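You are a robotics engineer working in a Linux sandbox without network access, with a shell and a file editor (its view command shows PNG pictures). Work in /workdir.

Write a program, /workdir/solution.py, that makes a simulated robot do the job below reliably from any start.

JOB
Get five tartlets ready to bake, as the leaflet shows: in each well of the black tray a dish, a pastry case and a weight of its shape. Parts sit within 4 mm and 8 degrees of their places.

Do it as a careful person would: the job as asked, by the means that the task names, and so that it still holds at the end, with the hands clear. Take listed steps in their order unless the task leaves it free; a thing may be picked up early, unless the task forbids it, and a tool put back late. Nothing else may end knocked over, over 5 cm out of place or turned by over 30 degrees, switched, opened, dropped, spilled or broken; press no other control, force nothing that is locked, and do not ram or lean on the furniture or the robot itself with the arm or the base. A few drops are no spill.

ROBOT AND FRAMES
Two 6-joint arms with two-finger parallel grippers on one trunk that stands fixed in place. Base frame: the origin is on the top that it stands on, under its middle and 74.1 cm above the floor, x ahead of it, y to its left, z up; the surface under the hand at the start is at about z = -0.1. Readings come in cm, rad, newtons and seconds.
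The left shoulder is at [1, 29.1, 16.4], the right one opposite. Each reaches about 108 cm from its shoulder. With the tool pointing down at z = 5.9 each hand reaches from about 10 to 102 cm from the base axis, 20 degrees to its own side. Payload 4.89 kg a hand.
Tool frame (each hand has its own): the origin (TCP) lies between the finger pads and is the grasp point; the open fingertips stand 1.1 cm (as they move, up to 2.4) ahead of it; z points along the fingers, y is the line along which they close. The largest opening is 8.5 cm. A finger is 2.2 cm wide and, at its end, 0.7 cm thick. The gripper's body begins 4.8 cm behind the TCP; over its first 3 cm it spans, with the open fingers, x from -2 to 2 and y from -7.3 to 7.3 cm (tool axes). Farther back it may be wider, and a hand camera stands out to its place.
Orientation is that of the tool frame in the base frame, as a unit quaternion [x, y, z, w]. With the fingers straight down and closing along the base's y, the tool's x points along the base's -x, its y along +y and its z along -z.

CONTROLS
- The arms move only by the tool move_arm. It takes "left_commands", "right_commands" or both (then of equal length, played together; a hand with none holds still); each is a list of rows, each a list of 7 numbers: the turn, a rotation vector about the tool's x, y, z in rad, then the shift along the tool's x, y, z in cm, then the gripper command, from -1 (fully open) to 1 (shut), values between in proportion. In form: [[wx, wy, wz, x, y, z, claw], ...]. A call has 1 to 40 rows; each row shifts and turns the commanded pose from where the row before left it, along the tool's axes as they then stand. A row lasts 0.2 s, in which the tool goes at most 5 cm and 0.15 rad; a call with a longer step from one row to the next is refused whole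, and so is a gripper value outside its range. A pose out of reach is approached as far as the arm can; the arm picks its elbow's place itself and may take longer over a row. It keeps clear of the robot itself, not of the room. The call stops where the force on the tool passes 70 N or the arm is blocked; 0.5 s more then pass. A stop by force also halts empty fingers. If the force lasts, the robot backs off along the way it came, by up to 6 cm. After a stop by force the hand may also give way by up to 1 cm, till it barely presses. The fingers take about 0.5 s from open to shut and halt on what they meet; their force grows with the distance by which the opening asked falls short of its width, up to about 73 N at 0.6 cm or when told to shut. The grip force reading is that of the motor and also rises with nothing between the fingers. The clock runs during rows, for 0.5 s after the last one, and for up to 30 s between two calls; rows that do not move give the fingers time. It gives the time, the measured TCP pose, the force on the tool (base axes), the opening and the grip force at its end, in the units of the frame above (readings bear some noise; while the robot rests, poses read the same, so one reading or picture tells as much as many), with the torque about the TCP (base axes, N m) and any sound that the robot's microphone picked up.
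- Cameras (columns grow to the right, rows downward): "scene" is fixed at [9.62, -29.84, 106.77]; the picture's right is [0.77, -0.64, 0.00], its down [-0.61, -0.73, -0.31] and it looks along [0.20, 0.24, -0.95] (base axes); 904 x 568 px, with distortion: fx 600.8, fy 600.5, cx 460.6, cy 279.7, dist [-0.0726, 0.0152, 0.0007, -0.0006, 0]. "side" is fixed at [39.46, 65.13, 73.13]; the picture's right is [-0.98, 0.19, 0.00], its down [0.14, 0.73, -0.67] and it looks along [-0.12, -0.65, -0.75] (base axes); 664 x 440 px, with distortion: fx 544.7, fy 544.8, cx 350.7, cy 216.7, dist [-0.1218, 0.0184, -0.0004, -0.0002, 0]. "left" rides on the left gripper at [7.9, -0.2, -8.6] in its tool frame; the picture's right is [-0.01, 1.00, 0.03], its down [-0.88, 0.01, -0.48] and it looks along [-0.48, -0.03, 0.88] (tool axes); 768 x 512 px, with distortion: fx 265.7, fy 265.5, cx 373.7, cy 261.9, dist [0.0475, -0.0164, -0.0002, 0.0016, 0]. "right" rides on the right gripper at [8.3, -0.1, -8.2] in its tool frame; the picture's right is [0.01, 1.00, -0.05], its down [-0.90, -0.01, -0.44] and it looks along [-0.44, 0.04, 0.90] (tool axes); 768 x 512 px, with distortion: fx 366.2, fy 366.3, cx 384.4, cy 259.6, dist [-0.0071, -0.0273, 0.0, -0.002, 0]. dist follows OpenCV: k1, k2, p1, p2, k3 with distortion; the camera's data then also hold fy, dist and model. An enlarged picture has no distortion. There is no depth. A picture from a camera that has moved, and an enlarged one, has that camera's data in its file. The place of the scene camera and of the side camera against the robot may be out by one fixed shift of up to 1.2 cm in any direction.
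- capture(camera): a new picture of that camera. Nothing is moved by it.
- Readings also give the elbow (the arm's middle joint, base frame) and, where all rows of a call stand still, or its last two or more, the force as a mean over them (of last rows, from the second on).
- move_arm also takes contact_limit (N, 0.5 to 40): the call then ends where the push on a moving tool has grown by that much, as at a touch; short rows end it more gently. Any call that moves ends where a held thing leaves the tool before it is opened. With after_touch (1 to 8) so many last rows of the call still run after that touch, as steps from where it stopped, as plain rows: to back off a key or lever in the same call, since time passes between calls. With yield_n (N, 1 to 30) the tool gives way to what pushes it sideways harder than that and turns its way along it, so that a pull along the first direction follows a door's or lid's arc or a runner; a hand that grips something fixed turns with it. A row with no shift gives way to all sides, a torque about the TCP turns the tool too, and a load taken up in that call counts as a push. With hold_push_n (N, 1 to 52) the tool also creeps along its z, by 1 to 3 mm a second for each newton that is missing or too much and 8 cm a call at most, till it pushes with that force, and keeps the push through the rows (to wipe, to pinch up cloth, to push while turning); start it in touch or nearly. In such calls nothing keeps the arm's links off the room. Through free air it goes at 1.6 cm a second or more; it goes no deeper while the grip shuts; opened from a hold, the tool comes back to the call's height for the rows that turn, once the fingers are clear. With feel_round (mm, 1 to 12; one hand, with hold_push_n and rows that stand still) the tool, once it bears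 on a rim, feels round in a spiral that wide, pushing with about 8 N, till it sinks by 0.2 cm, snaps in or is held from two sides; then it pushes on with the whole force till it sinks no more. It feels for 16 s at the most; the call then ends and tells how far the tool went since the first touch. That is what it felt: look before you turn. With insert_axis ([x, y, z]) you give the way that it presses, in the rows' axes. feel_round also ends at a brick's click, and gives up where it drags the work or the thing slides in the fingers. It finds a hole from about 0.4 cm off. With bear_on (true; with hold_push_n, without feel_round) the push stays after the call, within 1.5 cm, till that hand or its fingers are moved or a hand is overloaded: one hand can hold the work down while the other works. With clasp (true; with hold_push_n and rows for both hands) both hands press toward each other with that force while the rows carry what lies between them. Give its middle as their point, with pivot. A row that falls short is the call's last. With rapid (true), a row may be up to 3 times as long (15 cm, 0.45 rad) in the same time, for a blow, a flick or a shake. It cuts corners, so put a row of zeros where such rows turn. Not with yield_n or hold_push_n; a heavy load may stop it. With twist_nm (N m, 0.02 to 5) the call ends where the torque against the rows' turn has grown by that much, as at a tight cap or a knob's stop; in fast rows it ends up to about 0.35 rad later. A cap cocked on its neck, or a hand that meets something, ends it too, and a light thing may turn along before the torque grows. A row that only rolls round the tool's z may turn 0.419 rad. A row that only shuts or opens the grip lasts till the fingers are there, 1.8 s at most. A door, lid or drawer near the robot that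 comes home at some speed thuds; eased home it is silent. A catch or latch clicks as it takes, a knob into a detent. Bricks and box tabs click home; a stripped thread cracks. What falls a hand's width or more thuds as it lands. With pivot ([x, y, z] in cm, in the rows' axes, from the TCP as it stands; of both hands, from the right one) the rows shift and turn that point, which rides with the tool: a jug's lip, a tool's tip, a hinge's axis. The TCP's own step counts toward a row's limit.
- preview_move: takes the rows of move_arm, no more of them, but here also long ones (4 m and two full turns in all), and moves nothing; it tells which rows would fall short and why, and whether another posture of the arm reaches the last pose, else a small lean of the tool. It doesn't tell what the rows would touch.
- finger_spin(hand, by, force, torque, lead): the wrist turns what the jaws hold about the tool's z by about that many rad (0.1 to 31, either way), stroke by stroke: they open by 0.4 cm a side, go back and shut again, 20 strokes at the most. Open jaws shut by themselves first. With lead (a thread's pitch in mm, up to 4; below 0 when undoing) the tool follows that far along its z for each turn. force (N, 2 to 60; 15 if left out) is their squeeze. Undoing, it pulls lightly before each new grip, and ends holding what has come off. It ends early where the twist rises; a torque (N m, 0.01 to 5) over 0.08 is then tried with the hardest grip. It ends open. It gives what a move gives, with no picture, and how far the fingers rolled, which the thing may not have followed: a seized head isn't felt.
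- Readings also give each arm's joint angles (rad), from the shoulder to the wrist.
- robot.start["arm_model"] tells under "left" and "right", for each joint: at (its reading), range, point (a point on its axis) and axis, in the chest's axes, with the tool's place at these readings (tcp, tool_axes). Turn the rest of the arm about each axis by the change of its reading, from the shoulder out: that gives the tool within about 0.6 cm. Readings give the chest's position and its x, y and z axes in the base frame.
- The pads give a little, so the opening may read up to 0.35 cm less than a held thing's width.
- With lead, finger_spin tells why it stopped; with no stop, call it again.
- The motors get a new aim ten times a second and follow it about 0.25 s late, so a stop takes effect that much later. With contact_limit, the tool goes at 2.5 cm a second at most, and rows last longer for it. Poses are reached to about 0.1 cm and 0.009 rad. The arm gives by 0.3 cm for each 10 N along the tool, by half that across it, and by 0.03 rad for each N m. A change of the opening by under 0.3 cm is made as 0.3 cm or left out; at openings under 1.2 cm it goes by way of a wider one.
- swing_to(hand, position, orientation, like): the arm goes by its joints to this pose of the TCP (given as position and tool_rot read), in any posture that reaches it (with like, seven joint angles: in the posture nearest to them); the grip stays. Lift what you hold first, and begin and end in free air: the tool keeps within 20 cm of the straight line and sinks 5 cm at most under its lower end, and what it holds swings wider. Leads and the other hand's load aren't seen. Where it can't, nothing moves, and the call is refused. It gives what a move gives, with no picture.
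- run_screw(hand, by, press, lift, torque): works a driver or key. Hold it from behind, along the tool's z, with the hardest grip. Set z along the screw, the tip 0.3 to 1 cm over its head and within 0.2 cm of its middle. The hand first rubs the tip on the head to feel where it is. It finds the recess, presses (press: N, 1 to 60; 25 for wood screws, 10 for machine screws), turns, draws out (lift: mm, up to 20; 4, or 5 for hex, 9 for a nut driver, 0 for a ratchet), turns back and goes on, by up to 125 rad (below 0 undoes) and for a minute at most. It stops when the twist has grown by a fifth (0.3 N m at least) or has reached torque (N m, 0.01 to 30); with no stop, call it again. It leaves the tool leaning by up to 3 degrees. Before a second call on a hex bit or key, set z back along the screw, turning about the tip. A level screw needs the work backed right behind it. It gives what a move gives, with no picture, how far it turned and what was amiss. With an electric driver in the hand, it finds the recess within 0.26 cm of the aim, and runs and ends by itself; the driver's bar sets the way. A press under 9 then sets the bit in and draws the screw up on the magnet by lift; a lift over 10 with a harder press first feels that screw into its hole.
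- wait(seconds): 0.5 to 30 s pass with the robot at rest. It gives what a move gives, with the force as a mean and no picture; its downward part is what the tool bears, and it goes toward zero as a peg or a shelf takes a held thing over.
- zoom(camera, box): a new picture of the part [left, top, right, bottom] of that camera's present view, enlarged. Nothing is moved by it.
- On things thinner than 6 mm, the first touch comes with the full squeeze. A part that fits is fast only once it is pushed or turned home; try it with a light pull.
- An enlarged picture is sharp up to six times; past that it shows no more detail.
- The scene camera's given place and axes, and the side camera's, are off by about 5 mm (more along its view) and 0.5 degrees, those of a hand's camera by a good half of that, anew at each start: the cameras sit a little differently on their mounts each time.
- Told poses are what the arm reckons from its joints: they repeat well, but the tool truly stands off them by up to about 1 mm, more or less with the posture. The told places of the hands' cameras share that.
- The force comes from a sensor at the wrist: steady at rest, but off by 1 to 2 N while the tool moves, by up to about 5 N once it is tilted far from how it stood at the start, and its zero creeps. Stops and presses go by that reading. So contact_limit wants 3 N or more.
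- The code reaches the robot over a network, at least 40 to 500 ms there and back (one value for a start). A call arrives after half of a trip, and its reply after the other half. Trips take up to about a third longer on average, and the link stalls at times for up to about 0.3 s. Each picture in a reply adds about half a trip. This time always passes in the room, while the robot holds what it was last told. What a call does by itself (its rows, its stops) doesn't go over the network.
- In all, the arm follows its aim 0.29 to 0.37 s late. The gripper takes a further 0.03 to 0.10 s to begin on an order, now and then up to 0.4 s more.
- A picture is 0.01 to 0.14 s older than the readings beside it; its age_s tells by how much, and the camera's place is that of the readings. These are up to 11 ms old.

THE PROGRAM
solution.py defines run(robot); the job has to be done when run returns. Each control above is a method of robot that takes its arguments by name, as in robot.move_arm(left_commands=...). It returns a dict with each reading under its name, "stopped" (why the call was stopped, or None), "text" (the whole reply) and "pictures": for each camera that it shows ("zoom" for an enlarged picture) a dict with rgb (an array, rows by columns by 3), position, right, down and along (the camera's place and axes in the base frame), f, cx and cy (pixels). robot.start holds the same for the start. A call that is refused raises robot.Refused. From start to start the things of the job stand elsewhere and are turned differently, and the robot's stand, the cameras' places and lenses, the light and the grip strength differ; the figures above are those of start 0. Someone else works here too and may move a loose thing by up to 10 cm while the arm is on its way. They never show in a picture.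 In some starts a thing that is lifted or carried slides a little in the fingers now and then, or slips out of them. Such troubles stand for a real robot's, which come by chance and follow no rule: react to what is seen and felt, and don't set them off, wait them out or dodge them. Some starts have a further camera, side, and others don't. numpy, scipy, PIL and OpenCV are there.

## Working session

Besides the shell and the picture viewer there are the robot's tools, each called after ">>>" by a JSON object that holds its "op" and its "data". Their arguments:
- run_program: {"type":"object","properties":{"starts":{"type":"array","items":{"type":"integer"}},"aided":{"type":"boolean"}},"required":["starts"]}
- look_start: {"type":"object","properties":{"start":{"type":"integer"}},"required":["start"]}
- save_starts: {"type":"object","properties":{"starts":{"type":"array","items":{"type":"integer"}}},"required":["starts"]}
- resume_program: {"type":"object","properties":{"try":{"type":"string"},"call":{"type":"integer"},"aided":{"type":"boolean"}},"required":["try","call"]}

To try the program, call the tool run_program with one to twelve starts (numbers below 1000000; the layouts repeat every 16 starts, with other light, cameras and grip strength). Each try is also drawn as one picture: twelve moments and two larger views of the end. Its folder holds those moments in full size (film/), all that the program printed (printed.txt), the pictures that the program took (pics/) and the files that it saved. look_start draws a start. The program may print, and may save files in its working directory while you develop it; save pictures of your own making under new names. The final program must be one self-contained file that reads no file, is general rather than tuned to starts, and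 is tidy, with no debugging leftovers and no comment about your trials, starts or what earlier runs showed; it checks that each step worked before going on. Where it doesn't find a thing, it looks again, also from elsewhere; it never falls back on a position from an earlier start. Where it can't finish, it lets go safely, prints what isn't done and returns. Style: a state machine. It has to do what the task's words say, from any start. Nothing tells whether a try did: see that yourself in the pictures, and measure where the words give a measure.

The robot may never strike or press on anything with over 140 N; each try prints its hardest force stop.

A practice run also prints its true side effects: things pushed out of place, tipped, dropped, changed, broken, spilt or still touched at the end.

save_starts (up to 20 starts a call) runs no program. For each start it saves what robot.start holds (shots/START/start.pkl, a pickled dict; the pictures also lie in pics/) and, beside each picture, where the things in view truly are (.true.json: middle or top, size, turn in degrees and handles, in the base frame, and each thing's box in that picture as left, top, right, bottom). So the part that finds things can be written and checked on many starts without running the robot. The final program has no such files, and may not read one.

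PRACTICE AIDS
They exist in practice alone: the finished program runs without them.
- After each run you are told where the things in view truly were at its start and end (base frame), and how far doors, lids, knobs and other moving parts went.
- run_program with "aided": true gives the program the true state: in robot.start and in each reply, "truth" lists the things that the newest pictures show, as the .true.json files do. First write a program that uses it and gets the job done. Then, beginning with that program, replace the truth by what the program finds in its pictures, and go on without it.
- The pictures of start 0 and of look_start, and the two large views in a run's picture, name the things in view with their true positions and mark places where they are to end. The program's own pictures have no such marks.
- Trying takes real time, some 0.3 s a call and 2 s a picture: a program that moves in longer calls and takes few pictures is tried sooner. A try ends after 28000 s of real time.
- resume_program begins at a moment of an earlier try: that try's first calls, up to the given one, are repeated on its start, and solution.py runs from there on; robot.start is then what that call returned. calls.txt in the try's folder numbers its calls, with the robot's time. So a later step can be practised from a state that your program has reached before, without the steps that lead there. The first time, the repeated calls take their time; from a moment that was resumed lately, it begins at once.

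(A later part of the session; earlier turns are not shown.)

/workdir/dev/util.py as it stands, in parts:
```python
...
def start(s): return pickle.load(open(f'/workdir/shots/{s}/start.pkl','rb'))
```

>>> {"op": "run_program", "data": {"starts": [0], "aided": true}}

```text
start 0: the program ran to its end; ended at 45 s after 46 calls; force stops 0; side effects: none; picture: runs/002_start0/film.png
truly, at the start (base frame, cm): tartlet tray middle [26.7, -12.9, 0.5], turned -86.0 degrees; round tartlet dish middle [37.0, 16.3, 1.9], turned 141.0 degrees; round pastry case middle [38.0, -42.7, 2.1], turned -34.0 degrees; round pastry weight middle [43.1, 2.1, 2.8], turned -159.0 degrees; round tartlet dish middle [23.2, 32.1, 1.9], turned 16.0 degrees; round pastry case middle [34.0, -51.2, 2.1], turned -79.0 degrees; round pastry weight middle [42.3, -8.7, 2.8], turned 99.0 degrees; round tartlet dish middle [28.2, 7.4, 1.9], turned -28.0 degrees; round pastry case middle [19.7, -35.9, 1.1], turned -172.0 degrees; round pastry weight middle [42.3, -3.2, 2.8], turned 69.0 degrees; square tartlet dish middle [31.5, 32.1, 1.9], turned 64.0 degrees; square pastry case middle [27.7, -44.6, 2.1], turned 30.0 degrees; square pastry weight middle [44.3, -23.1, 2.8], turned 172.0 degrees; square tartlet dish middle [13.3, 29.9, 0.9], turned -142.0 degrees; square pastry case middle [19.0, -44.6, 1.1], turned 97.0 degrees; square pastry weight middle [43.3, -17.5, 2.8], turned 154.0 degrees
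truly, at the end (base frame, cm): tartlet tray middle [26.7, -12.9, 0.5], turned -86.0 degrees; round tartlet dish middle [37.0, 16.3, 1.9], turned 141.0 degrees; round pastry case middle [38.0, -42.7, 2.1], turned -34.0 degrees; round pastry weight middle [43.1, 2.1, 2.8], turned -159.0 degrees; round tartlet dish middle [23.2, 32.1, 1.9], turned 16.0 degrees; round pastry case middle [34.0, -51.2, 2.1], turned -79.0 degrees; round pastry weight middle [42.3, -8.7, 2.8], turned 99.0 degrees; round tartlet dish middle [28.2, 7.4, 1.9], turned -28.0 degrees; round pastry case middle [19.7, -35.9, 1.1], turned -172.0 degrees; round pastry weight middle [42.3, -3.2, 2.8], turned 69.0 degrees; square tartlet dish middle [31.5, 32.1, 1.9], turned 64.0 degrees; square pastry case middle [27.7, -44.6, 2.1], turned 30.0 degrees; square pastry weight middle [44.3, -23.1, 2.8], turned 172.0 degrees; square tartlet dish middle [13.3, 29.9, 0.9], turned -142.0 degrees; square pastry case middle [19.0, -44.6, 1.1], turned 97.0 degrees; square pastry weight middle [43.3, -17.5, 2.8], turned 154.0 degrees
uld meet the other arm; short by 12.4 cm and 0.716 rad; no clear posture reaches the last pose from here)', 'right hand would fall short': 'row 4 (row 4: the arm would meet the other arm; short by 12.4 cm and 0.716 rad; no clear posture reaches the last pose from here)', 'truth': [{'name': 'tartlet tray', 'centre': [26.7, -12.9, 0.5], 'size': [26.0, 16.0, 1.1], 'yaw': -86.0, 'tilt': 0, 'foot_top_z': [-0.1, 1.0]}, {'name': 'round tartlet dish', 'centre': [37.0, 16.3, 1.9], 'size': [5.9, 5.9, 2.0], 'yaw': 141.0, 'tilt': 0, 'foot_top_z': [0.9, 2.9]}, {'name': 'round pastry case', 'centre': [38.0, -42.7, 2.1], 'size': [5.4, 5.4, 2.4], 'yaw': -34.0, 'tilt': 0, 'foot_top_z': [0.9, 3.3]},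 {'name': 'round pastry weight', 'centre': [43.1, 2.1, 2.8], 'size': [3.9, 3.9, 3.8], 'yaw': -159.0, 'tilt': 0, 'foot_top_z': [0.9, 4.7]}, {'name': 'round tartlet dish', 'centre': [23.2, 32.1, 1.9], 'size': [5.9, 5.9, 2.0], 'yaw': 16.0, 'tilt': 0, 'foot_top_z': [0.9, 2.9]}, {'name': 'round pastry case', 'centre': [34.0, -51.2, 2.1], 'size': [5.4, 5.4, 2.4], 'yaw': -79.0, 'tilt': 0, 'foot_top_z': [0.9, 3.3]}, {'name': 'round pastry weight', 'centre': [42.3, -8.7, 2.8], 'size': [3.9, 3.9, 3.8], 'yaw': 99.0, 'tilt': 0, 'foot_top_z': [0.9, 4.7]}, {'name': 'round tartlet dish', 'centre': [28.2, 7.4, 1.9], 'size': [5.9, 5.9, 2.0], 'yaw': -28.0, 'tilt': 0, 'foot_top_z': [0.9, 2.9]}, {'name': 'round pastry case', 'centre': [19.7, -35.9, 1.1], 'size': [5.4, 5.4, 2.4], 'yaw': -172.0, 'tilt': 0, 'foot_top_z': [-0.1, 2.3]}, {'name': 'round pastry weight', 'centre': [42.3, -3.2, 2.8], 'size': [3.9, 3.9, 3.8], 'yaw': 69.0, 'tilt': 0, 'foot_top_z': [0.9, 4.7]}, {'name': 'square tartlet dish', 'centre': [31.5, 32.1, 1.9], 'size': [5.5, 5.5, 2.0], 'yaw': 64.0, 'tilt': 0, 'foot_top_z': [0.9, 2.9]}, {'name': 'square pastry case', 'centre': [27.7, -44.6, 2.1], 'size': [5.0, 5.0, 2.4], 'yaw': 30.0, 'tilt': 0, 'foot_top_z': [0.9, 3.3]}, {'name': 'square pastry weight', 'centre': [44.3, -23.1, 2.8], 'size': [3.5, 3.5, 3.8], 'yaw': 172.0, 'tilt': 0, 'foot_top_z': [0.9, 4.7]}, {'name': 'square tartlet dish', 'centre': [13.3, 29.9, 0.9], 'size': [5.5, 5.5, 2.0], 'yaw': -142.0, 'tilt': 0, 'foot_top_z': [-0.1, 1.9]}, {'name': 'square pastry case', 'centre': [19.0, -44.6, 1.1], 'size': [5.0, 5.0, 2.4], 'yaw': 97.0, 'tilt': 0, 'foot_top_z': [-0.1, 2.3]}, {'name': 'square pastry weight', 'centre': [43.3, -17.5, 2.8], 'size': [3.5, 3.5, 3.8], 'yaw': 154.0, 'tilt': 0, 'foot_top_z': [0.9, 4.7]}], 'pictures':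 {}}
```

```bash
cd /workdir/runs/002_start0 && ls . pics film && sed "s/'truth': \[.*//" printed.txt | cut -c1-600; head -20 calls.txt | cut -c1-200
```

```text
.:
calls.txt
film
film.png
log.pkl
pics
printed.txt
solution.py

film:
00_0s.png
01_5s.png
02_6s.png
03_6s.png
04_13s.png
05_19s.png
06_25s.png
07_31s.png
08_37s.png
09_37s.png
10_42s.png
11_45s.png

pics:
000_left.json
000_left.png
000_right.json
000_right.png
000_scene.json
000_scene.png
000_side.json
000_side.png
003_left.json
003_left.png
005_right.json
005_right.png
006_scene.json
006_scene.png
007_zoom.json
007_zoom.png
008_zoom.json
008_zoom.png
010_left.json
010_left.png
011_zoom.json
011_zoom.png
015_right.json
015_right.png
016_zoom.json
016_zoom.png
019_right.json
019_right.png
020_zoom.json
020_zoom.png
022_right.json
022_right.png
['Refused', 'start']
go left [32, 25, 28] 8 [31.95, 25.03, 28.04] [0.0, 1.0, -0.001, 0.001] 2.5 None [] 1.77
t: 2.5
left_position: [31.95, 25.03, 28.04]
left_tool_rot: [0.0, 1.0, -0.001, 0.001]
left_contact_force: [-0.2, -0.1, 0.2]
left_torque: [0.03, -0.01, 0.0]
left_width: 8.53
left_gripper_force: 0.1
left_joint angles: [0.131, -0.525, 0.0, 2.121, 1.599, 1.569, 0.131]
left_elbow: [-15.19, 44.1, 53.2]
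right_position: [48.99, -37.71, 29.75]
right_tool_rot: [0.0, 1.0, 0.001, 0.0]
right_contact_force: [0.1, -0.3, 0.1]
right_torque: [0.04, 0.02, 0.0]
right_width: 8.53
right_gripper_force: 0.1
right_joint angles: [-0.216, -0.187, 0.0, 1.866, 1.677, 1.569, -0.216]
right_elbow: [-1.6, -39.6, 58.2]
left joints allow a turn about the tool's z of: [3.142, -2.793]
chest position: [0.01, -0.0, 16.39]
chest axes: [[1.0, 0.0001, 0.0], [-0.0001, 1.0, 0.0], [0.0, 0.0, 1.0]]
dict_keys(['stopped', 'text', 't', 'left_position', 'left_tool_rot', 'left_contact_force', 'left_torque', 'left_width', 'left_gripper_force', 'left_joint angles', 'left_elbow', 'right_position', 'right_tool_rot', 'right_contact_force', 'right_torque', 'right_width', 'right_gripper_force', 'right_joint angles', 'right_elbow', "left joints allow a turn about the tool's z of", 'chest position', 'chest axes', 'truth', 'pictures'])
go right [32, -32, 28] 5 [31.92, -32.06, 27.96] [0.001, 1.0, 0.0, 0.002] 4.6 None [] 1.59
taken dict_keys(['stopped', 'text', 'taken', 'truth', 'pictures'])
1.90 times; it has an f, cx and cy of its own {'position': array([  9.62, -29.84, 106.77]), 'right': array([ 0.7716, -0.6361,  0.    ]), 'down': array([-0.6051, -0.7339, -0.3086]), 'along': array([ 0.1963,  0.2381, -0.9512]), 'f': 1143.9, 'cx': 79.8, 'cy': 453.2, 'age_s': 0.049, 'rgb': (571, 904, 3)}
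2.04 times; it has an f, cx and cy of its own {'position': array([24.03, 24.61, 36.65]), 'right': array([ 0.0052,  0.9995, -0.0315]), 'down': array([0.8746, 0.0107, 0.4846]), 'along': array([ 0.4848, -0.03  , -0.8741]), 'f': 542.2, 'cx': 365.2, 'cy': 521.2, 'age_s': 0.03, 'rgb': (512, 768, 3)}
go left [29, 30, 10] 5 [29.04, 30.08, 9.99] [0.0, 1.0, -0.001, -0.001] 9.6 None [] 1.62
go left [32, 25, 28] 5 [31.94, 24.93, 28.0] [0.0, 1.0, 0.001, 0.002] 12.8 None [] 1.49
go right [33, -43, 10] 6 [33.0, -42.94, 10.02] [0.0, 1.0, 0.002, 0.0] 15.1 None [] 1.99
go right [41, -13, 10] 8 [40.99, -12.94, 9.85] [-0.248, 0.969, -0.005, -0.002] 18.9 None [] 2.18
go right [28, -13, 14] 4 [27.93, -13.1, 13.93] [-0.001, 1.0, 0.003, 0.001] 21.7 None [] 1.44
-0.8 7.71 0.1 23.7
-0.6 6.79 0.0 25.2
-0.4 6.0 0.1 26.6
-0.3 5.51 0.1 28.1
-0.2 5.13 0.0 29.3
0 4.21 0.1 31.0
0.3 2.99 0.1 32.6
0.6 1.71 0.0 34.1
0.8 0.84 0.1 35.5
1 0.0 52.5 36.9
-1 8.47 0.0 38.5
right [19, -44.6, 2] 0 2 {'stopped': None, 'text': "right hand would fall short: row 1, 2 (row 1: the arm would meet the robot's body; short by 1.0 cm and 0.0 rad; no clear posture reaches the last pose from here; it does with the tool turned by [0.0, 0.524, 0.0] rad about the base axes)", 'right hand would fall short': "row 1, 2 (row 1: the arm would meet the robot's body; short by 1.0 cm and 0.0 rad; no clear posture reaches the last pose from here; it does with the tool turned by [0.0, 0.524, 0.0] rad about the base axes)", 
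right [19, -44.6, 2] 1.57 2 {'stopped': None, 'text': "right hand would fall short: row 2 (row 2: the arm would meet the robot's body; short by 15.2 cm and 0.681 rad; no clear posture reaches the last pose from here)", 'right hand would fall short': "row 2 (row 2: the arm would meet the robot's body; short by 15.2 cm and 0.681 rad; no clear posture reaches the last pose from here)", 
right [19, -44.6, 2] -1.57 2 {'stopped': None, 'text': "right hand would fall short: row 2 (row 2: the arm would meet the robot's body; short by 14.9 cm and 0.681 rad; no clear posture reaches the last pose from here)", 'right hand would fall short': "row 2 (row 2: the arm would meet the robot's body; short by 14.9 cm and 0.681 rad; no clear posture reaches the last pose from here)", 
right [19, -44.6, 2] 3.1 4 {'stopped': None, 'text': "right hand would fall short: row 3, 4 (row 3: the arm would meet the robot's body; short by 7.4 cm and 0.663 rad; no clear posture reaches the last pose from here; it does with the tool turned by [0.017, 0.524, 0.0] rad about the base axes)", 'right hand would fall short': "row 3, 4 (row 3: the arm would meet the robot's body; short by 7.4 cm and 0.663 rad; no clear posture reaches the last pose from here; it does with the tool turned by [0.017, 0.524, 0.0] rad about the base axes)", 
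left [13.3, 29.9, 2] 0 2 {'stopped': None, 'text': "left hand would fall short: row 2 (row 2: the arm would meet the robot's body; short by 13.6 cm and 0.0 rad; no clear posture reaches the last pose from here)", 'left hand would fall short': "row 2 (row 2: the arm would meet the robot's body; short by 13.6 cm and 0.0 rad; no clear posture reaches the last pose from here)", 
left [13.3, 29.9, 2] 1.57 2 {'stopped': None, 'text': "left hand would fall short: row 2 (row 2: the arm would meet the robot's body; short by 12.8 cm and 0.628 rad; no clear posture reaches the last pose from here; it does with the tool turned by [0.367, 0.367, 0.0] rad about the base axes)", 'left hand would fall short': "row 2 (row 2: the arm would meet the robot's body; short by 12.8 cm and 0.628 rad; no clear posture reaches the last pose from here; it does with the tool turned by [0.367, 0.367, 0.0] rad about the base axes)", 
left [13.3, 29.9, 2] -1.57 2 {'stopped': None, 'text': "left hand would fall short: row 2 (row 2: the arm would meet the robot's body; short by 12.6 cm and 0.611 rad; no clear posture reaches the last pose from here; it does with the tool turned by [0.367, 0.367, 0.0] rad about the base axes)", 'left hand would fall short': "row 2 (row 2: the arm would meet the robot's body; short by 12.6 cm and 0.611 rad; no clear posture reaches the last pose from here; it does with the tool turned by [0.367, 0.367, 0.0] rad about the base axes)", 
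left [13.3, 29.9, 2] 3.1 4 {'stopped': None, 'text': "left hand would fall short: row 3, 4 (row 3: the arm would meet the robot's body; short by 6.3 cm and 0.611 rad; no clear posture reaches the last pose from here)", 'left hand would fall short': "row 3, 4 (row 3: the arm would meet the robot's body; short by 6.3 cm and 0.611 rad; no clear posture reaches the last pose from here)", 
left [16.6, 38.3, 2] 0 2 {'stopped': None, 'text': "left hand would fall short: row 2 (row 2: the arm would meet the robot's body; short by 15.1 cm and 0.0 rad; no clear posture reaches the last pose from here)", 'left hand would fall short': "row 2 (row 2: the arm would meet the robot's body; short by 15.1 cm and 0.0 rad; no clear posture reaches the last pose from here)", 
left [16.6, 38.3, 2] 1.57 2 {'stopped': None, 'text': "left hand would fall short: row 2 (row 2: the arm would meet the robot's body; short by 13.5 cm and 0.646 rad; no clear posture reaches the last pose from here)", 'left hand would fall short': "row 2 (row 2: the arm would meet the robot's body; short by 13.5 cm and 0.646 rad; no clear posture reaches the last pose from here)", 
left [16.6, 38.3, 2] -1.57 2 {'stopped': None, 'text': "left hand would fall short: row 2 (row 2: the arm would meet the robot's body; short by 15.6 cm and 0.733 rad; no clear posture reaches the last pose from here)", 'left hand would fall short': "row 2 (row 2: the arm would meet the robot's body; short by 15.6 cm and 0.733 rad; no clear posture reaches the last pose from here)", 
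left [16.6, 38.3, 2] 3.1 4 {'stopped': None, 'text': "left hand would fall short: row 3, 4 (row 3: the arm would meet the robot's body; short by 8.1 cm and 0.75 rad; no clear posture reaches the last pose from here)", 'left hand would fall short': "row 3, 4 (row 3: the arm would meet the robot's body; short by 8.1 cm and 0.75 rad; no clear posture reaches the last pose from here)", 
right [16.6, 38.3, 2] 0 3 {'stopped': None, 'text': 'right hand would fall short: row 3 (row 3: the arm would meet the other arm; short by 17.7 cm and 0.0 rad; no clear posture reaches the last pose from here)', 'right hand would fall short': 'row 3 (row 3: the arm would meet the other arm; short by 17.7 cm and 0.0 rad; no clear posture reaches the last pose from here)', 
right [16.6, 38.3, 2] 1.57 3 {'stopped': None, 'text': 'right hand would fall short: row 3 (row 3: the arm would meet the other arm; short by 13.2 cm and 0.384 rad; no clear posture reaches the last pose from here)', 'right hand would fall short': 'row 3 (row 3: the arm would meet the other arm; short by 13.2 cm and 0.384 rad; no clear posture reaches the last pose from here)', 
right [16.6, 38.3, 2] -1.57 3 {'stopped': None, 'text': 'right hand would fall short: row 3 (row 3: the arm would meet the other arm; short by 12.2 cm and 0.349 rad; no clear posture reaches the last pose from here)', 'right hand would fall short': 'row 3 (row 3: the arm would meet the other arm; short by 12.2 cm and 0.349 rad; no clear posture reaches the last pose from here)', 
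right [16.6, 38.3, 2] 3.1 4 {'stopped': None, 'text': 'right hand would fall short: row 4 (row 4: the arm would meet the other arm; short by 12.4 cm and 0.716 rad; no clear posture reaches the last pose from here)', 'right hand would fall short': 'row 4 (row 4: the arm would meet the other arm; short by 12.4 cm and 0.716 rad; no clear posture reaches the last pose from here)', 
1 2.5 s move_arm
2 4.6 s move_arm
3 5.0 s capture
4 5.6 s capture
5 6.2 s capture
6 6.7 s zoom
7 7.3 s zoom
8 9.6 s move_arm
9 10.0 s capture
10 10.7 s zoom
11 12.8 s move_arm
12 15.1 s move_arm
13 15.5 s capture
14 16.1 s zoom
15 18.9 s move_arm
16 19.2 s capture
17 19.7 s zoom
18 21.7 s move_arm
19 22.1 s capture
20 23.7 s move_arm
```

```bash
cd /workdir && cat > dev/mont.py <<'E'
import sys,cv2,numpy as np
def mont(ims,cols=2,w=768):
    out=[]
    for i in ims:
        if isinstance(i,str): i=cv2.imread(i)
        out.append(cv2.resize(i,(w,int(i.shape[0]*w/i.shape[1])),interpolation=cv2.INTER_AREA))
    h=max(i.shape[0] for i in out)
    out=[np.pad(i,((0,h-i.shape[0]),(0,0),(0,0))) for i in out]
    while len(out)%cols: out.append(out[0]*0)
    return np.vstack([np.hstack(out[k:k+cols]) for k in range(0,len(out),cols)])
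if __name__=='__main__':
    cv2.imwrite(sys.argv[1],mont(sys.argv[4:],int(sys.argv[2]),int(sys.argv[3])))
E
P=runs/002_start0/pics; python3 dev/mont.py dev/a.png 2 768 $P/003_left.png $P/005_right.png $P/010_left.png $P/011_zoom.png;  python3 dev/mont.py dev/b.png 2 768 $P/016_zoom.png $P/019_right.png $P/022_right.png $P/007_zoom.png
```

```text
(no output)
```

View /workdir/dev/a.png

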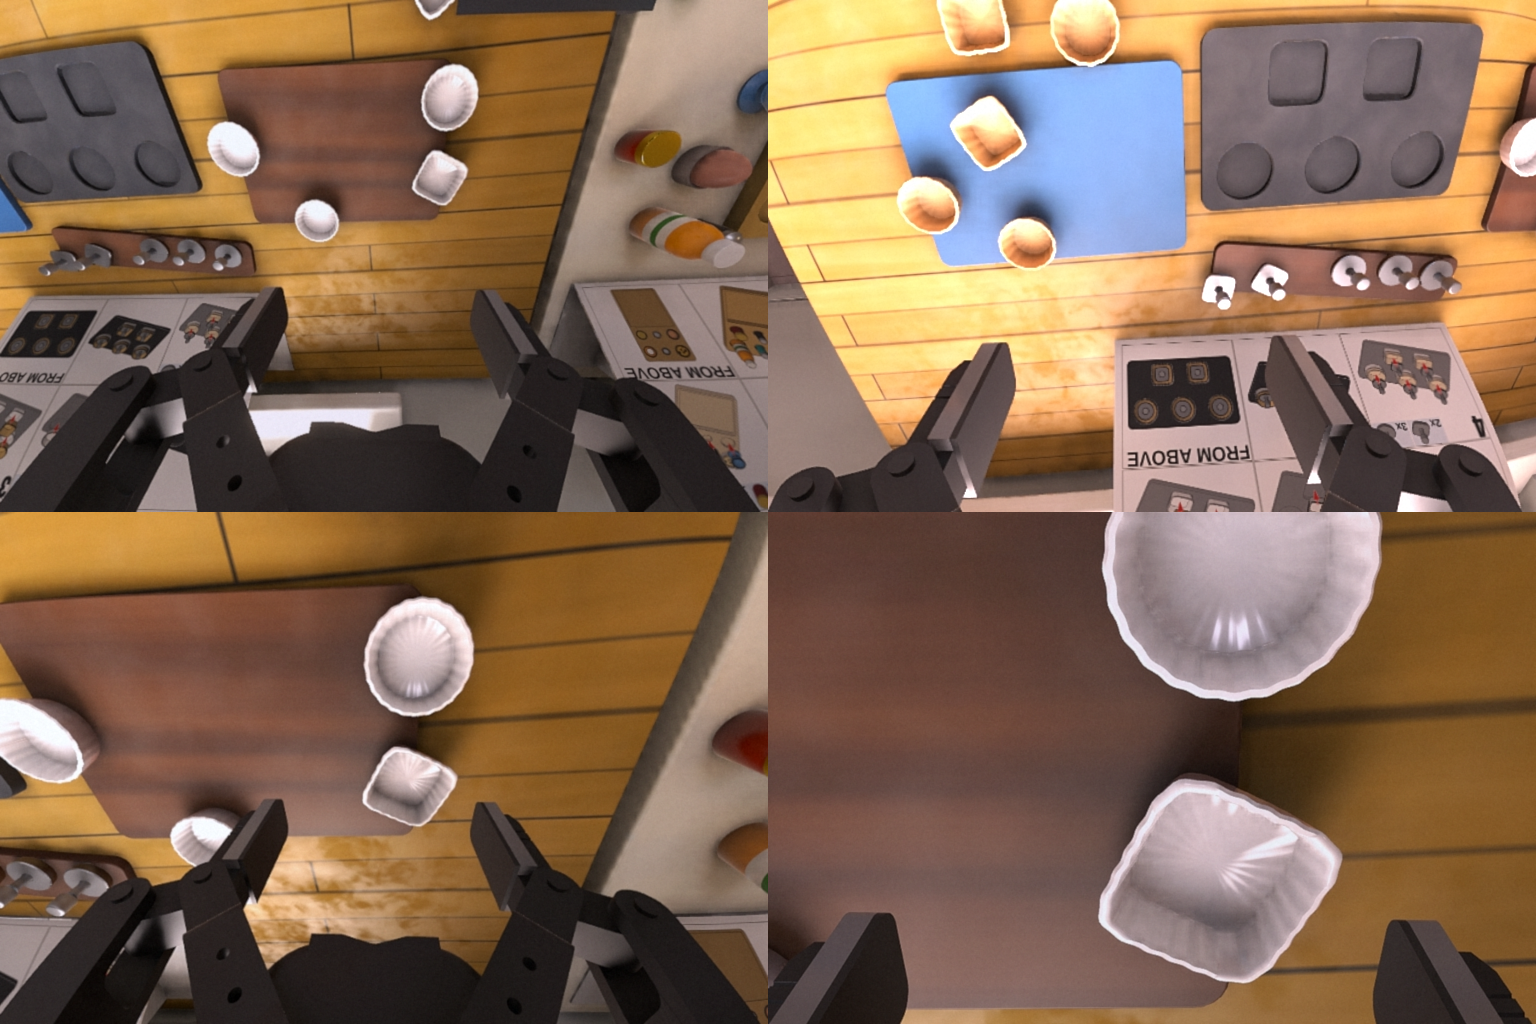

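View /workdir/dev/b.png

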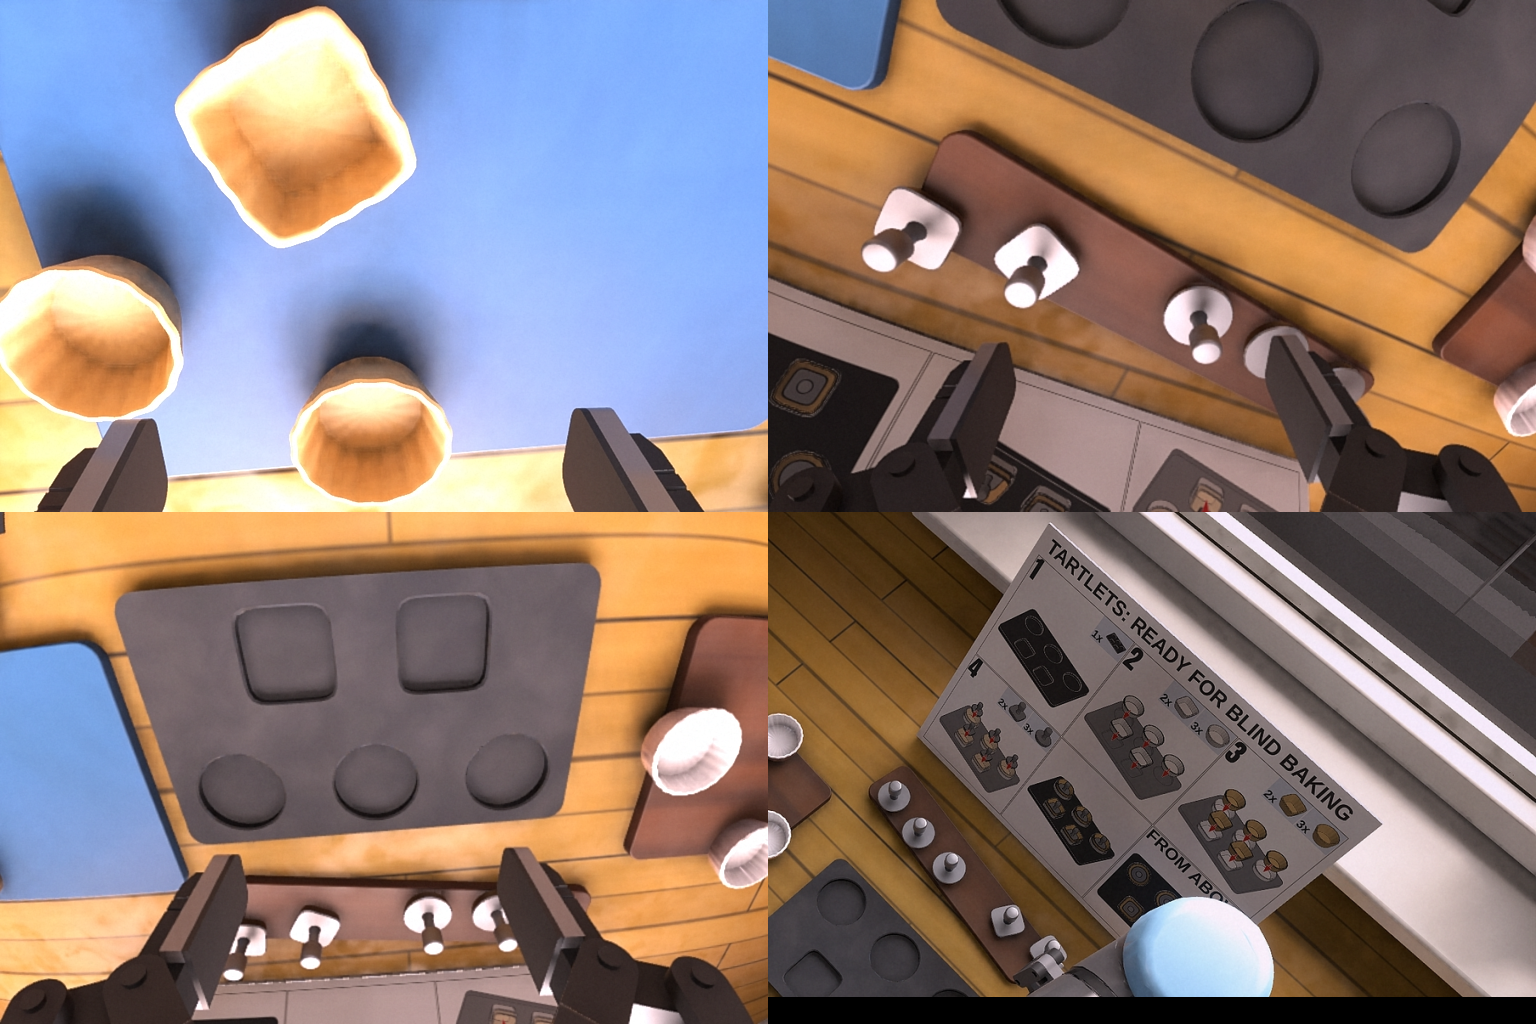

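```bash
cd /workdir/dev && cat > v0.py <<'E'
import numpy as np, cv2
class View:
    def __init__(s,p):
        s.rgb=p['rgb']; s.pos=np.array(p['position'],float)
        R=np.array([p['right'],p['down'],p['along']],float).T
        u,_,vt=np.linalg.svd(R); s.R=u@vt
        s.f=np.array([p['f'],p.get('fy',p['f'])]); s.c=np.array([p['cx'],p['cy']]); s.d=np.array(p.get('dist',np.zeros(5)),float)
    def project(s,P):
        q=(np.asarray(P,float)-s.pos)@s.R
        x=q[...,0]/q[...,2]; y=q[...,1]/q[...,2]
        k1,k2,p1,p2,k3=s.d; r=x*x+y*y; g=1+r*(k1+r*(k2+r*k3))
        return np.stack([x*g+2*p1*x*y+p2*(r+2*x*x),y*g+p1*(r+2*y*y)+2*p2*x*y],-1)*s.f+s.c
    def ray(s,uv):
        K=np.array([[s.f[0],0,s.c[0]],[0,s.f[1],s.c[1]],[0,0,1]])
        n=cv2.undistortPoints(np.array(uv,float).reshape(-1,1,2),K,s.d).reshape(-1,2)
        return np.c_[n,np.ones(len(n))]@s.R.T
    def hit(s,uv,z):
        r=s.ray(uv); return s.pos+r*((z-s.pos[2])/r[:,2:])
    def ortho(s,c,yaw,w,h,k):
        a,b=np.meshgrid((np.arange(int(w*k))/k-w/2),-(np.arange(int(h*k))/k-h/2))
        P=np.stack([c[0]+a*np.cos(yaw)-b*np.sin(yaw),c[1]+a*np.sin(yaw)+b*np.cos(yaw),a*0+c[2]],-1)
        m=s.project(P).astype(np.float32)
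        return cv2.remap(s.rgb,m[...,0],m[...,1],cv2.INTER_CUBIC)
E
python3 -c "
from v0 import *; from util import *
import pickle
log=pickle.load(open('../runs/002_start0/log.pkl','rb'))
v=View(log[-1]['pictures']['right'])
o=v.ortho([26.7,-12.9,1.0],np.radians(-86),30,20,30)
o=np.clip(o*1.8,0,255).astype(np.uint8)
for i in range(0,31):
    for j in range(0,21): cv2.circle(o,(i*30,j*30),2 if (i%5==0 and j%5==0) else 1,(255,0,0) if (i==15 or j==10) else (0,255,0),-1)
cv2.imwrite('a.png',o[...,::-1])
# pole: intersect planes through the pole's image lines
L={0:[(10,340),(290,358)],1:[(1403-904,10),(1398-904,150)],4:[(440,10),(433,115)],8:[(890,55),(620,208)],7:[(1165-904,1130-568),(1205-904,1105-568)],11:[(1155-904,575-568),(1218-904,720-568)]}
A=[];b=[]
for s,l in L.items():
    v=View(start(s)['pictures']['scene']); r=v.ray(l)
    for q in r:
        n=np.array([-q[1],q[0]]);n/=np.linalg.norm(n);A.append(n);b.append(n@v.pos[:2])
x=np.linalg.lstsq(np.array(A),np.array(b),rcond=None)[0];print('pole',x,np.array(A)@x-b)
def tri(obs):
    A=np.zeros((3,3));b=np.zeros(3)
    for v,uv in obs:
        r=v.ray([uv])[0];r/=np.linalg.norm(r);M=np.eye(3)-np.outer(r,r);A+=M;b+=M@v.pos
    return np.linalg.solve(A,b).round(1)
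S=lambda s,c='scene':View(start(s)['pictures'][c])
print('bracket front',tri([(S(0),(339,331)),(S(4),(427,162)),(S(8),(569,214)),(S(0,'side'),(463,150))]))
print('pole foot',tri([(S(0),(303,358)),(S(4),(433,117)),(S(8),(607,212)),(S(0,'side'),(522,140))]))
print('round foot',tri([(S(0),(322,376)),(S(4),(435,160)),(S(8),(594,226)),(S(0,'side'),(491,190))]))
print('leaflet top',tri([(S(0),(593,55)),(S(0,'left'),(366,352)),(S(0,'side'),(72,152))]),'bottom',tri([(S(0),(513,183)),(S(0,'left'),(371,137)),(S(0,'side'),(218,254))]))
for s in range(20): print(s,S(s).pos,S(s).f[0],S(s,'side').pos)
"
```

```text
pole [-3.40755066  0.55252538] [-7.00467111  3.1450431  -0.02066958  1.94831483 -0.84308298 -2.25666021
  4.61229619 -1.98100378  0.41365155  2.54048123 -0.36696751  0.79818508]
bracket front [ 7.8  0.  12.3]
pole foot [-0.1 -0.  13.2]
round foot [ 0.1 -0.8  0.6]
leaflet top [66.3  6.4 26.5] bottom [51.1  6.   1. ]
0 [  9.62 -29.84 106.77] 600.8 [39.46 65.13 73.13]
1 [ 46.09  -8.32 110.68] 659.8 [  -7.33 -106.07   94.18]
2 [  1.01 -17.96 105.28] 706.1 [ 21.21 -84.54  74.53]
3 [ 35.37  -8.33 111.53] 656.1 [ 5.16 85.93 51.1 ]
4 [ 65.29  18.07 103.25] 779.9 [-25.43 -89.22  80.4 ]
5 [-9.44  0.26 82.67] 433.7 [17.05 78.01 69.  ]
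6 [ 42.89 -18.5  111.93] 742.0 [ -0.   -97.78  30.7 ]
7 [  6.83 -13.85 106.  ] 694.7 [ 57.81   6.11 142.75]
8 [ 27.8   27.01 111.93] 535.6 [ 0.17 81.82 68.85]
9 [  6.51   1.89 104.04] 627.0 [35.84 76.73 67.36]
10 [  3.83  -3.27 103.92] 552.0 [44.33 80.19 61.42]
11 [ 44.43  -4.79 109.27] 779.9 [ 0.16 76.96 66.77]
12 [ 27.33   2.14 110.53] 573.9 [ -9.66 110.66  84.46]
13 [ 58.55  31.12 104.97] 722.4 [ 1.7  81.35 70.4 ]
14 [  9.7   -9.71 103.45] 507.1 [ 15.38 -65.67  68.27]
15 [ 37.06 -14.99 110.32] 517.3 [ -1.12 -74.75  75.03]
16 [ 43.56 -11.96 111.52] 740.5 [-11.28 -80.28  62.11]
17 [ 59.86 -17.75 106.94] 666.9 [ -5.34 -83.93  65.48]
18 [ -2.09   0.35 103.45] 633.9 [ 15.5  -91.39  63.09]
19 [  7.     1.81 108.61] 735.8 [ 39.32 -77.87  64.37]
```

View /workdir/dev/a.png

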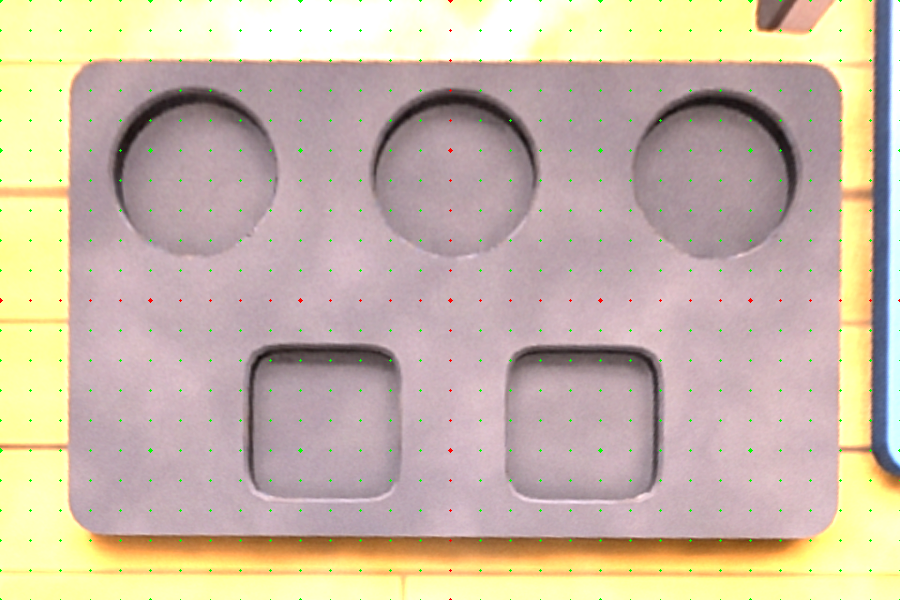

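```bash
cd /workdir && cat > dev/exp_base.py <<'E'
import numpy as np, pickle, time, re
from scipy.spatial.transform import Rotation as Rot

def down(yaw, lean=0.0):
    return Rot.from_euler('z', yaw) * Rot.from_quat([0,1,0,0]) * Rot.from_euler('y', lean)

def rows_to(p0, r0, p1, r1, claw, step=4.0, turn=0.14):
    rv = (r0.inv()*r1).as_rotvec()
    n = max(1, int(np.ceil(max(np.linalg.norm(p1-p0)/step, np.linalg.norm(rv)/turn))))
    rows=[]; r=r0
    for i in range(n):
        rows.append([*map(float,rv/n), *map(float,r.inv().apply((p1-p0)/n)), claw])
        r = r*Rot.from_rotvec(rv/n)
    return rows
class B:
    def __init__(s,robot): s.r=robot; s.st=robot.start; s.cl={'left':-1,'right':-1}; s.log=[]
    def pose(s,h): return np.array(s.st[h+'_position']),Rot.from_quat(s.st[h+'_tool_rot'])
    def go(s,h,p,r,step=4.0,quiet=True,**k):
        rows=rows_to(*s.pose(h),np.array(p,float),r,s.cl[h],step)
        for i in range(0,len(rows),40): s.st=s.r.move_arm(**{h+'_commands':rows[i:i+40]},**k)
        if not quiet or s.st['stopped']: print('go',h,np.round(p,2),s.st[h+'_position'],s.st[h+'_contact_force'],s.st[h+'_width'],s.st['t'],s.st['stopped'])
    def grip(s,h,w):
        s.cl[h]=float(np.clip(1-2*w/8.5,-1,1))
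        s.st=s.r.move_arm(**{h+'_commands':[[0,0,0,0,0,0,s.cl[h]]]})
        print('grip',w,s.st[h+'_width'],s.st[h+'_gripper_force'],s.st[h+'_contact_force'],s.st[h+'_position'])
    def cap(s,c,box=None,tag=''):
        r=s.r.zoom(camera=c,box=box) if box else s.r.capture(camera=c)
        s.log.append(dict(tag=tag,cam=c,pic=list(r['pictures'].values())[0],truth=r.get('truth'),st={k:v for k,v in s.st.items() if k not in('pictures','truth','text')}))
        return r
E
cat > dev/exp1.py <<'E'
def run(robot):
    b=B(robot); T=robot.start['truth']
    def near(T,name,p): return min([t for t in T if name in t['name']],key=lambda t:np.hypot(t['centre'][0]-p[0],t['centre'][1]-p[1]))
    tray=near(T,'tray',[0,0]); ty=np.radians(tray['yaw'])
    def well(a,c): return np.array(tray['centre'][:2])+Rot.from_euler('z',ty).apply([a,c,0])[:2]
    b.go('left',[40,30,28],down(0)); b.go('right',[40,-40,28],down(0))
    for w in (8.5,7.0,5.5,3.0,1.2):
        b.grip('left',w); b.go('left',[45,28,3.5],down(0)); b.go('left',[45,28,0],down(0),step=0.15,quiet=False,contact_limit=4)
        if w==8.5: print(b.st['text'])
        b.go('left',[45,28,4],down(0))
    b.go('left',[45,28,10],down(0))
    def move(h,name,p,wl,width,depth,zfoot,sq):
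        t=near(T,name,p); x,y,_=t['centre']; f,top=t['foot_top_z']
        yaw=((np.radians(t['yaw'])+np.pi/4)%(np.pi/2)-np.pi/4) if sq else 0
        y2=(ty+np.pi/4)%(np.pi/2)-np.pi/4
        tip=2.0 if width>3 else 2.4
        z=top-depth+tip
        print('---',name,t)
        b.grip(h,width+1.8); b.go(h,[x,y,10],down(yaw)); b.cap(h,tag='pre');  b.go(h,[x,y,z],down(yaw),step=2)
        b.cap(h,[184,130,584,400],tag='at')
        b.grip(h,width-0.3); b.go(h,[x,y,10],down(yaw),step=2,quiet=False)
        r=b.cap(h,[184,130,584,400],tag='held'); print(near(r['truth'],name,p))
        q=well(*wl); b.go(h,[q[0]+4.5,q[1],10],down(y2)); b.cap(h,tag='over'); b.go(h,[*q,10],down(y2))
        b.go(h,[*q,z-f+zfoot+1.5],down(y2),step=2)
        b.go(h,[*q,z-f+zfoot-0.5],down(y2),step=0.15,quiet=False,contact_limit=4)
        print('foot at',b.pose(h)[0][2]-z+f)
        b.grip(h,width+1.0); b.go(h,[*q,10],down(y2),step=2)
        r=b.cap(h,[184,100,584,370],tag='after'); print(q,near(r['truth'],name,q))
    move('left','round tartlet dish',[37,16.3],(-8.8,4.2),5.9,1.1,0.5,0)
    move('left','square tartlet dish',[31.5,32.1],(-4.4,-4.2),5.5,1.1,0.5,1)
    b.go('left',[40,35,25],down(0))
    move('right','round pastry case',[38,-42.7],(-8.8,4.2),5.4,0.7,0.8,0)
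    move('right','square pastry weight',[43.3,-17.5],(-4.4,-4.2),1.2,1.0,0.8,1)
    move('right','round pastry weight',[42.3,-8.7],(-8.8,4.2),1.2,1.0,1.1,0)
    b.go('right',[40,-40,28],down(0))
    pickle.dump(b.log,open('log.pkl','wb'))
E
cat dev/exp_base.py dev/exp1.py > solution.py
```

```text
(no output)
```

>>> {"op": "run_program", "data": {"starts": [16], "aided": true}}

```text
start 16: the program ran to its end; ended at 138 s after 105 calls; force stops 0; side effects: none; picture: runs/003_start16/film.png
truly, at the start (base frame, cm): tartlet tray middle [26.7, -12.9, 0.5], turned -86.0 degrees; round tartlet dish middle [37.0, 16.3, 1.9], turned 141.0 degrees; round pastry case middle [38.0, -42.7, 2.1], turned -34.0 degrees; round pastry weight middle [43.1, 2.1, 2.8], turned -159.0 degrees; round tartlet dish middle [23.2, 32.1, 1.9], turned 16.0 degrees; round pastry case middle [34.0, -51.2, 2.1], turned -79.0 degrees; round pastry weight middle [42.3, -8.7, 2.8], turned 99.0 degrees; round tartlet dish middle [28.2, 7.4, 1.9], turned -28.0 degrees; round pastry case middle [19.7, -35.9, 1.1], turned -172.0 degrees; round pastry weight middle [42.3, -3.2, 2.8], turned 69.0 degrees; square tartlet dish middle [31.5, 32.1, 1.9], turned 64.0 degrees; square pastry case middle [27.7, -44.6, 2.1], turned 30.0 degrees; square pastry weight middle [44.3, -23.1, 2.8], turned 172.0 degrees; square tartlet dish middle [13.3, 29.9, 0.9], turned -142.0 degrees; square pastry case middle [19.0, -44.6, 1.1], turned 97.0 degrees; square pastry weight middle [43.3, -17.5, 2.8], turned 154.0 degrees
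truly, at the end (base frame, cm): tartlet tray middle [26.7, -12.9, 0.5], turned -86.0 degrees; round tartlet dish middle [30.4, -3.9, 1.3], turned 146.0 degrees; round pastry case middle [30.3, -3.8, 1.9], turned -30.0 degrees; round pastry weight middle [43.1, 2.1, 2.8], turned -159.0 degrees; round tartlet dish middle [23.2, 32.1, 1.9], turned 16.0 degrees; round pastry case middle [34.0, -51.2, 2.1], turned -79.0 degrees; round pastry weight middle [30.4, -3.8, 3.0], turned 104.0 degrees; round tartlet dish middle [28.2, 7.4, 1.9], turned -28.0 degrees; round pastry case middle [19.7, -35.9, 1.1], turned -172.0 degrees; round pastry weight middle [42.3, -3.2, 2.8], turned 69.0 degrees; square tartlet dish middle [22.2, -8.8, 1.3], turned 94.0 degrees; square pastry case middle [27.7, -44.6, 2.1], turned 30.0 degrees; square pastry weight middle [44.3, -23.1, 2.8], turned 172.0 degrees; square tartlet dish middle [13.3, 29.9, 0.9], turned -142.0 degrees; square pastry case middle [19.0, -44.6, 1.1], turned 97.0 degrees; square pastry weight middle [22.2, -8.8, 2.6], turned -176.0 degrees
6.3, 8.7]}
go right [30.28 -3.83  4.  ] [30.34, -3.81, 4.36] [-0.5, 0.0, 0.6] 5.15 97.9 stopped in row 14 (right hand): the force on the tool changed by as much as was asked; the commanded pose now lies on the row's line, as far along as the tool got
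foot at 0.6600000000000007
grip 6.4 6.45 0.1 [-0.4, -0.5, 0.1] [30.34, -3.82, 4.36]
[30.27591204 -3.82845917] {'name': 'round pastry case', 'centre': [30.3, -3.8, 1.9], 'size': [5.4, 5.4, 2.4], 'yaw': -30.0, 'tilt': 0, 'foot_top_z': [0.7, 3.1]}
--- square pastry weight {'name': 'square pastry weight', 'centre': [43.3, -17.5, 2.8], 'size': [3.5, 3.5, 3.8], 'yaw': 154.0, 'tilt': 0, 'foot_top_z': [0.9, 4.7]}
grip 3.0 3.04 0.1 [0.0, -0.7, -1.2] [30.26, -3.79, 10.02]
grip 0.8999999999999999 1.48 27.9 [0.3, -0.1, 0.3] [43.28, -17.51, 6.06]
go right [ 43.3 -17.5  10. ] [43.32, -17.49, 10.01] [-1.1, -0.2, -1.1] 1.48 107.2 None
{'name': 'square pastry weight', 'centre': [43.3, -17.5, 6.8], 'size': [3.5, 3.5, 3.8], 'yaw': 154.0, 'tilt': 1, 'foot_top_z': [4.9, 8.7]}
go right [22.2 -8.8  5.5] [22.18, -8.8, 5.88] [-0.2, -0.3, 0.1] 1.48 115.0 stopped in row 14 (right hand): the force on the tool changed by as much as was asked; the commanded pose now lies on the row's line, as far along as the tool got
foot at 0.6800000000000003
grip 2.2 2.21 0.0 [-0.3, -0.6, 0.0] [22.18, -8.8, 5.87]
[22.2033025  -8.80369537] {'name': 'square pastry weight', 'centre': [22.2, -8.8, 2.6], 'size': [3.5, 3.5, 3.8], 'yaw': -176.0, 'tilt': 0, 'foot_top_z': [0.7, 4.5]}
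--- round pastry weight {'name': 'round pastry weight', 'centre': [42.3, -8.7, 2.8], 'size': [3.9, 3.9, 3.8], 'yaw': 99.0, 'tilt': 0, 'foot_top_z': [0.9, 4.7]}
grip 3.0 2.99 0.1 [-1.0, -0.1, -0.3] [22.19, -8.8, 10.05]
grip 0.8999999999999999 1.48 22.5 [-0.1, 0.2, 0.7] [42.2, -8.62, 6.11]
go right [42.3 -8.7 10. ] [42.35, -8.79, 10.01] [-0.6, -0.8, -1.0] 1.48 125.2 None
{'name': 'round pastry weight', 'centre': [42.4, -8.8, 6.7], 'size': [3.9, 3.9, 3.8], 'yaw': 99.0, 'tilt': 1, 'foot_top_z': [4.8, 8.6]}
go right [30.28 -3.83  5.8 ] [30.35, -3.77, 6.25] [-0.4, -0.5, 0.9] 1.48 132.5 stopped in row 13 (right hand): the force on the tool changed by as much as was asked; the commanded pose now lies on the row's line, as far along as the tool got
foot at 1.0500000000000003
grip 2.2 2.21 0.0 [-0.5, -0.6, 1.0] [30.36, -3.77, 6.25]
[30.27591204 -3.82845917] {'name': 'round pastry weight', 'centre': [30.4, -3.8, 3.0], 'size': [3.9, 3.9, 3.8], 'yaw': 104.0, 'tilt': 0, 'foot_top_z': [1.1, 4.9]}
```

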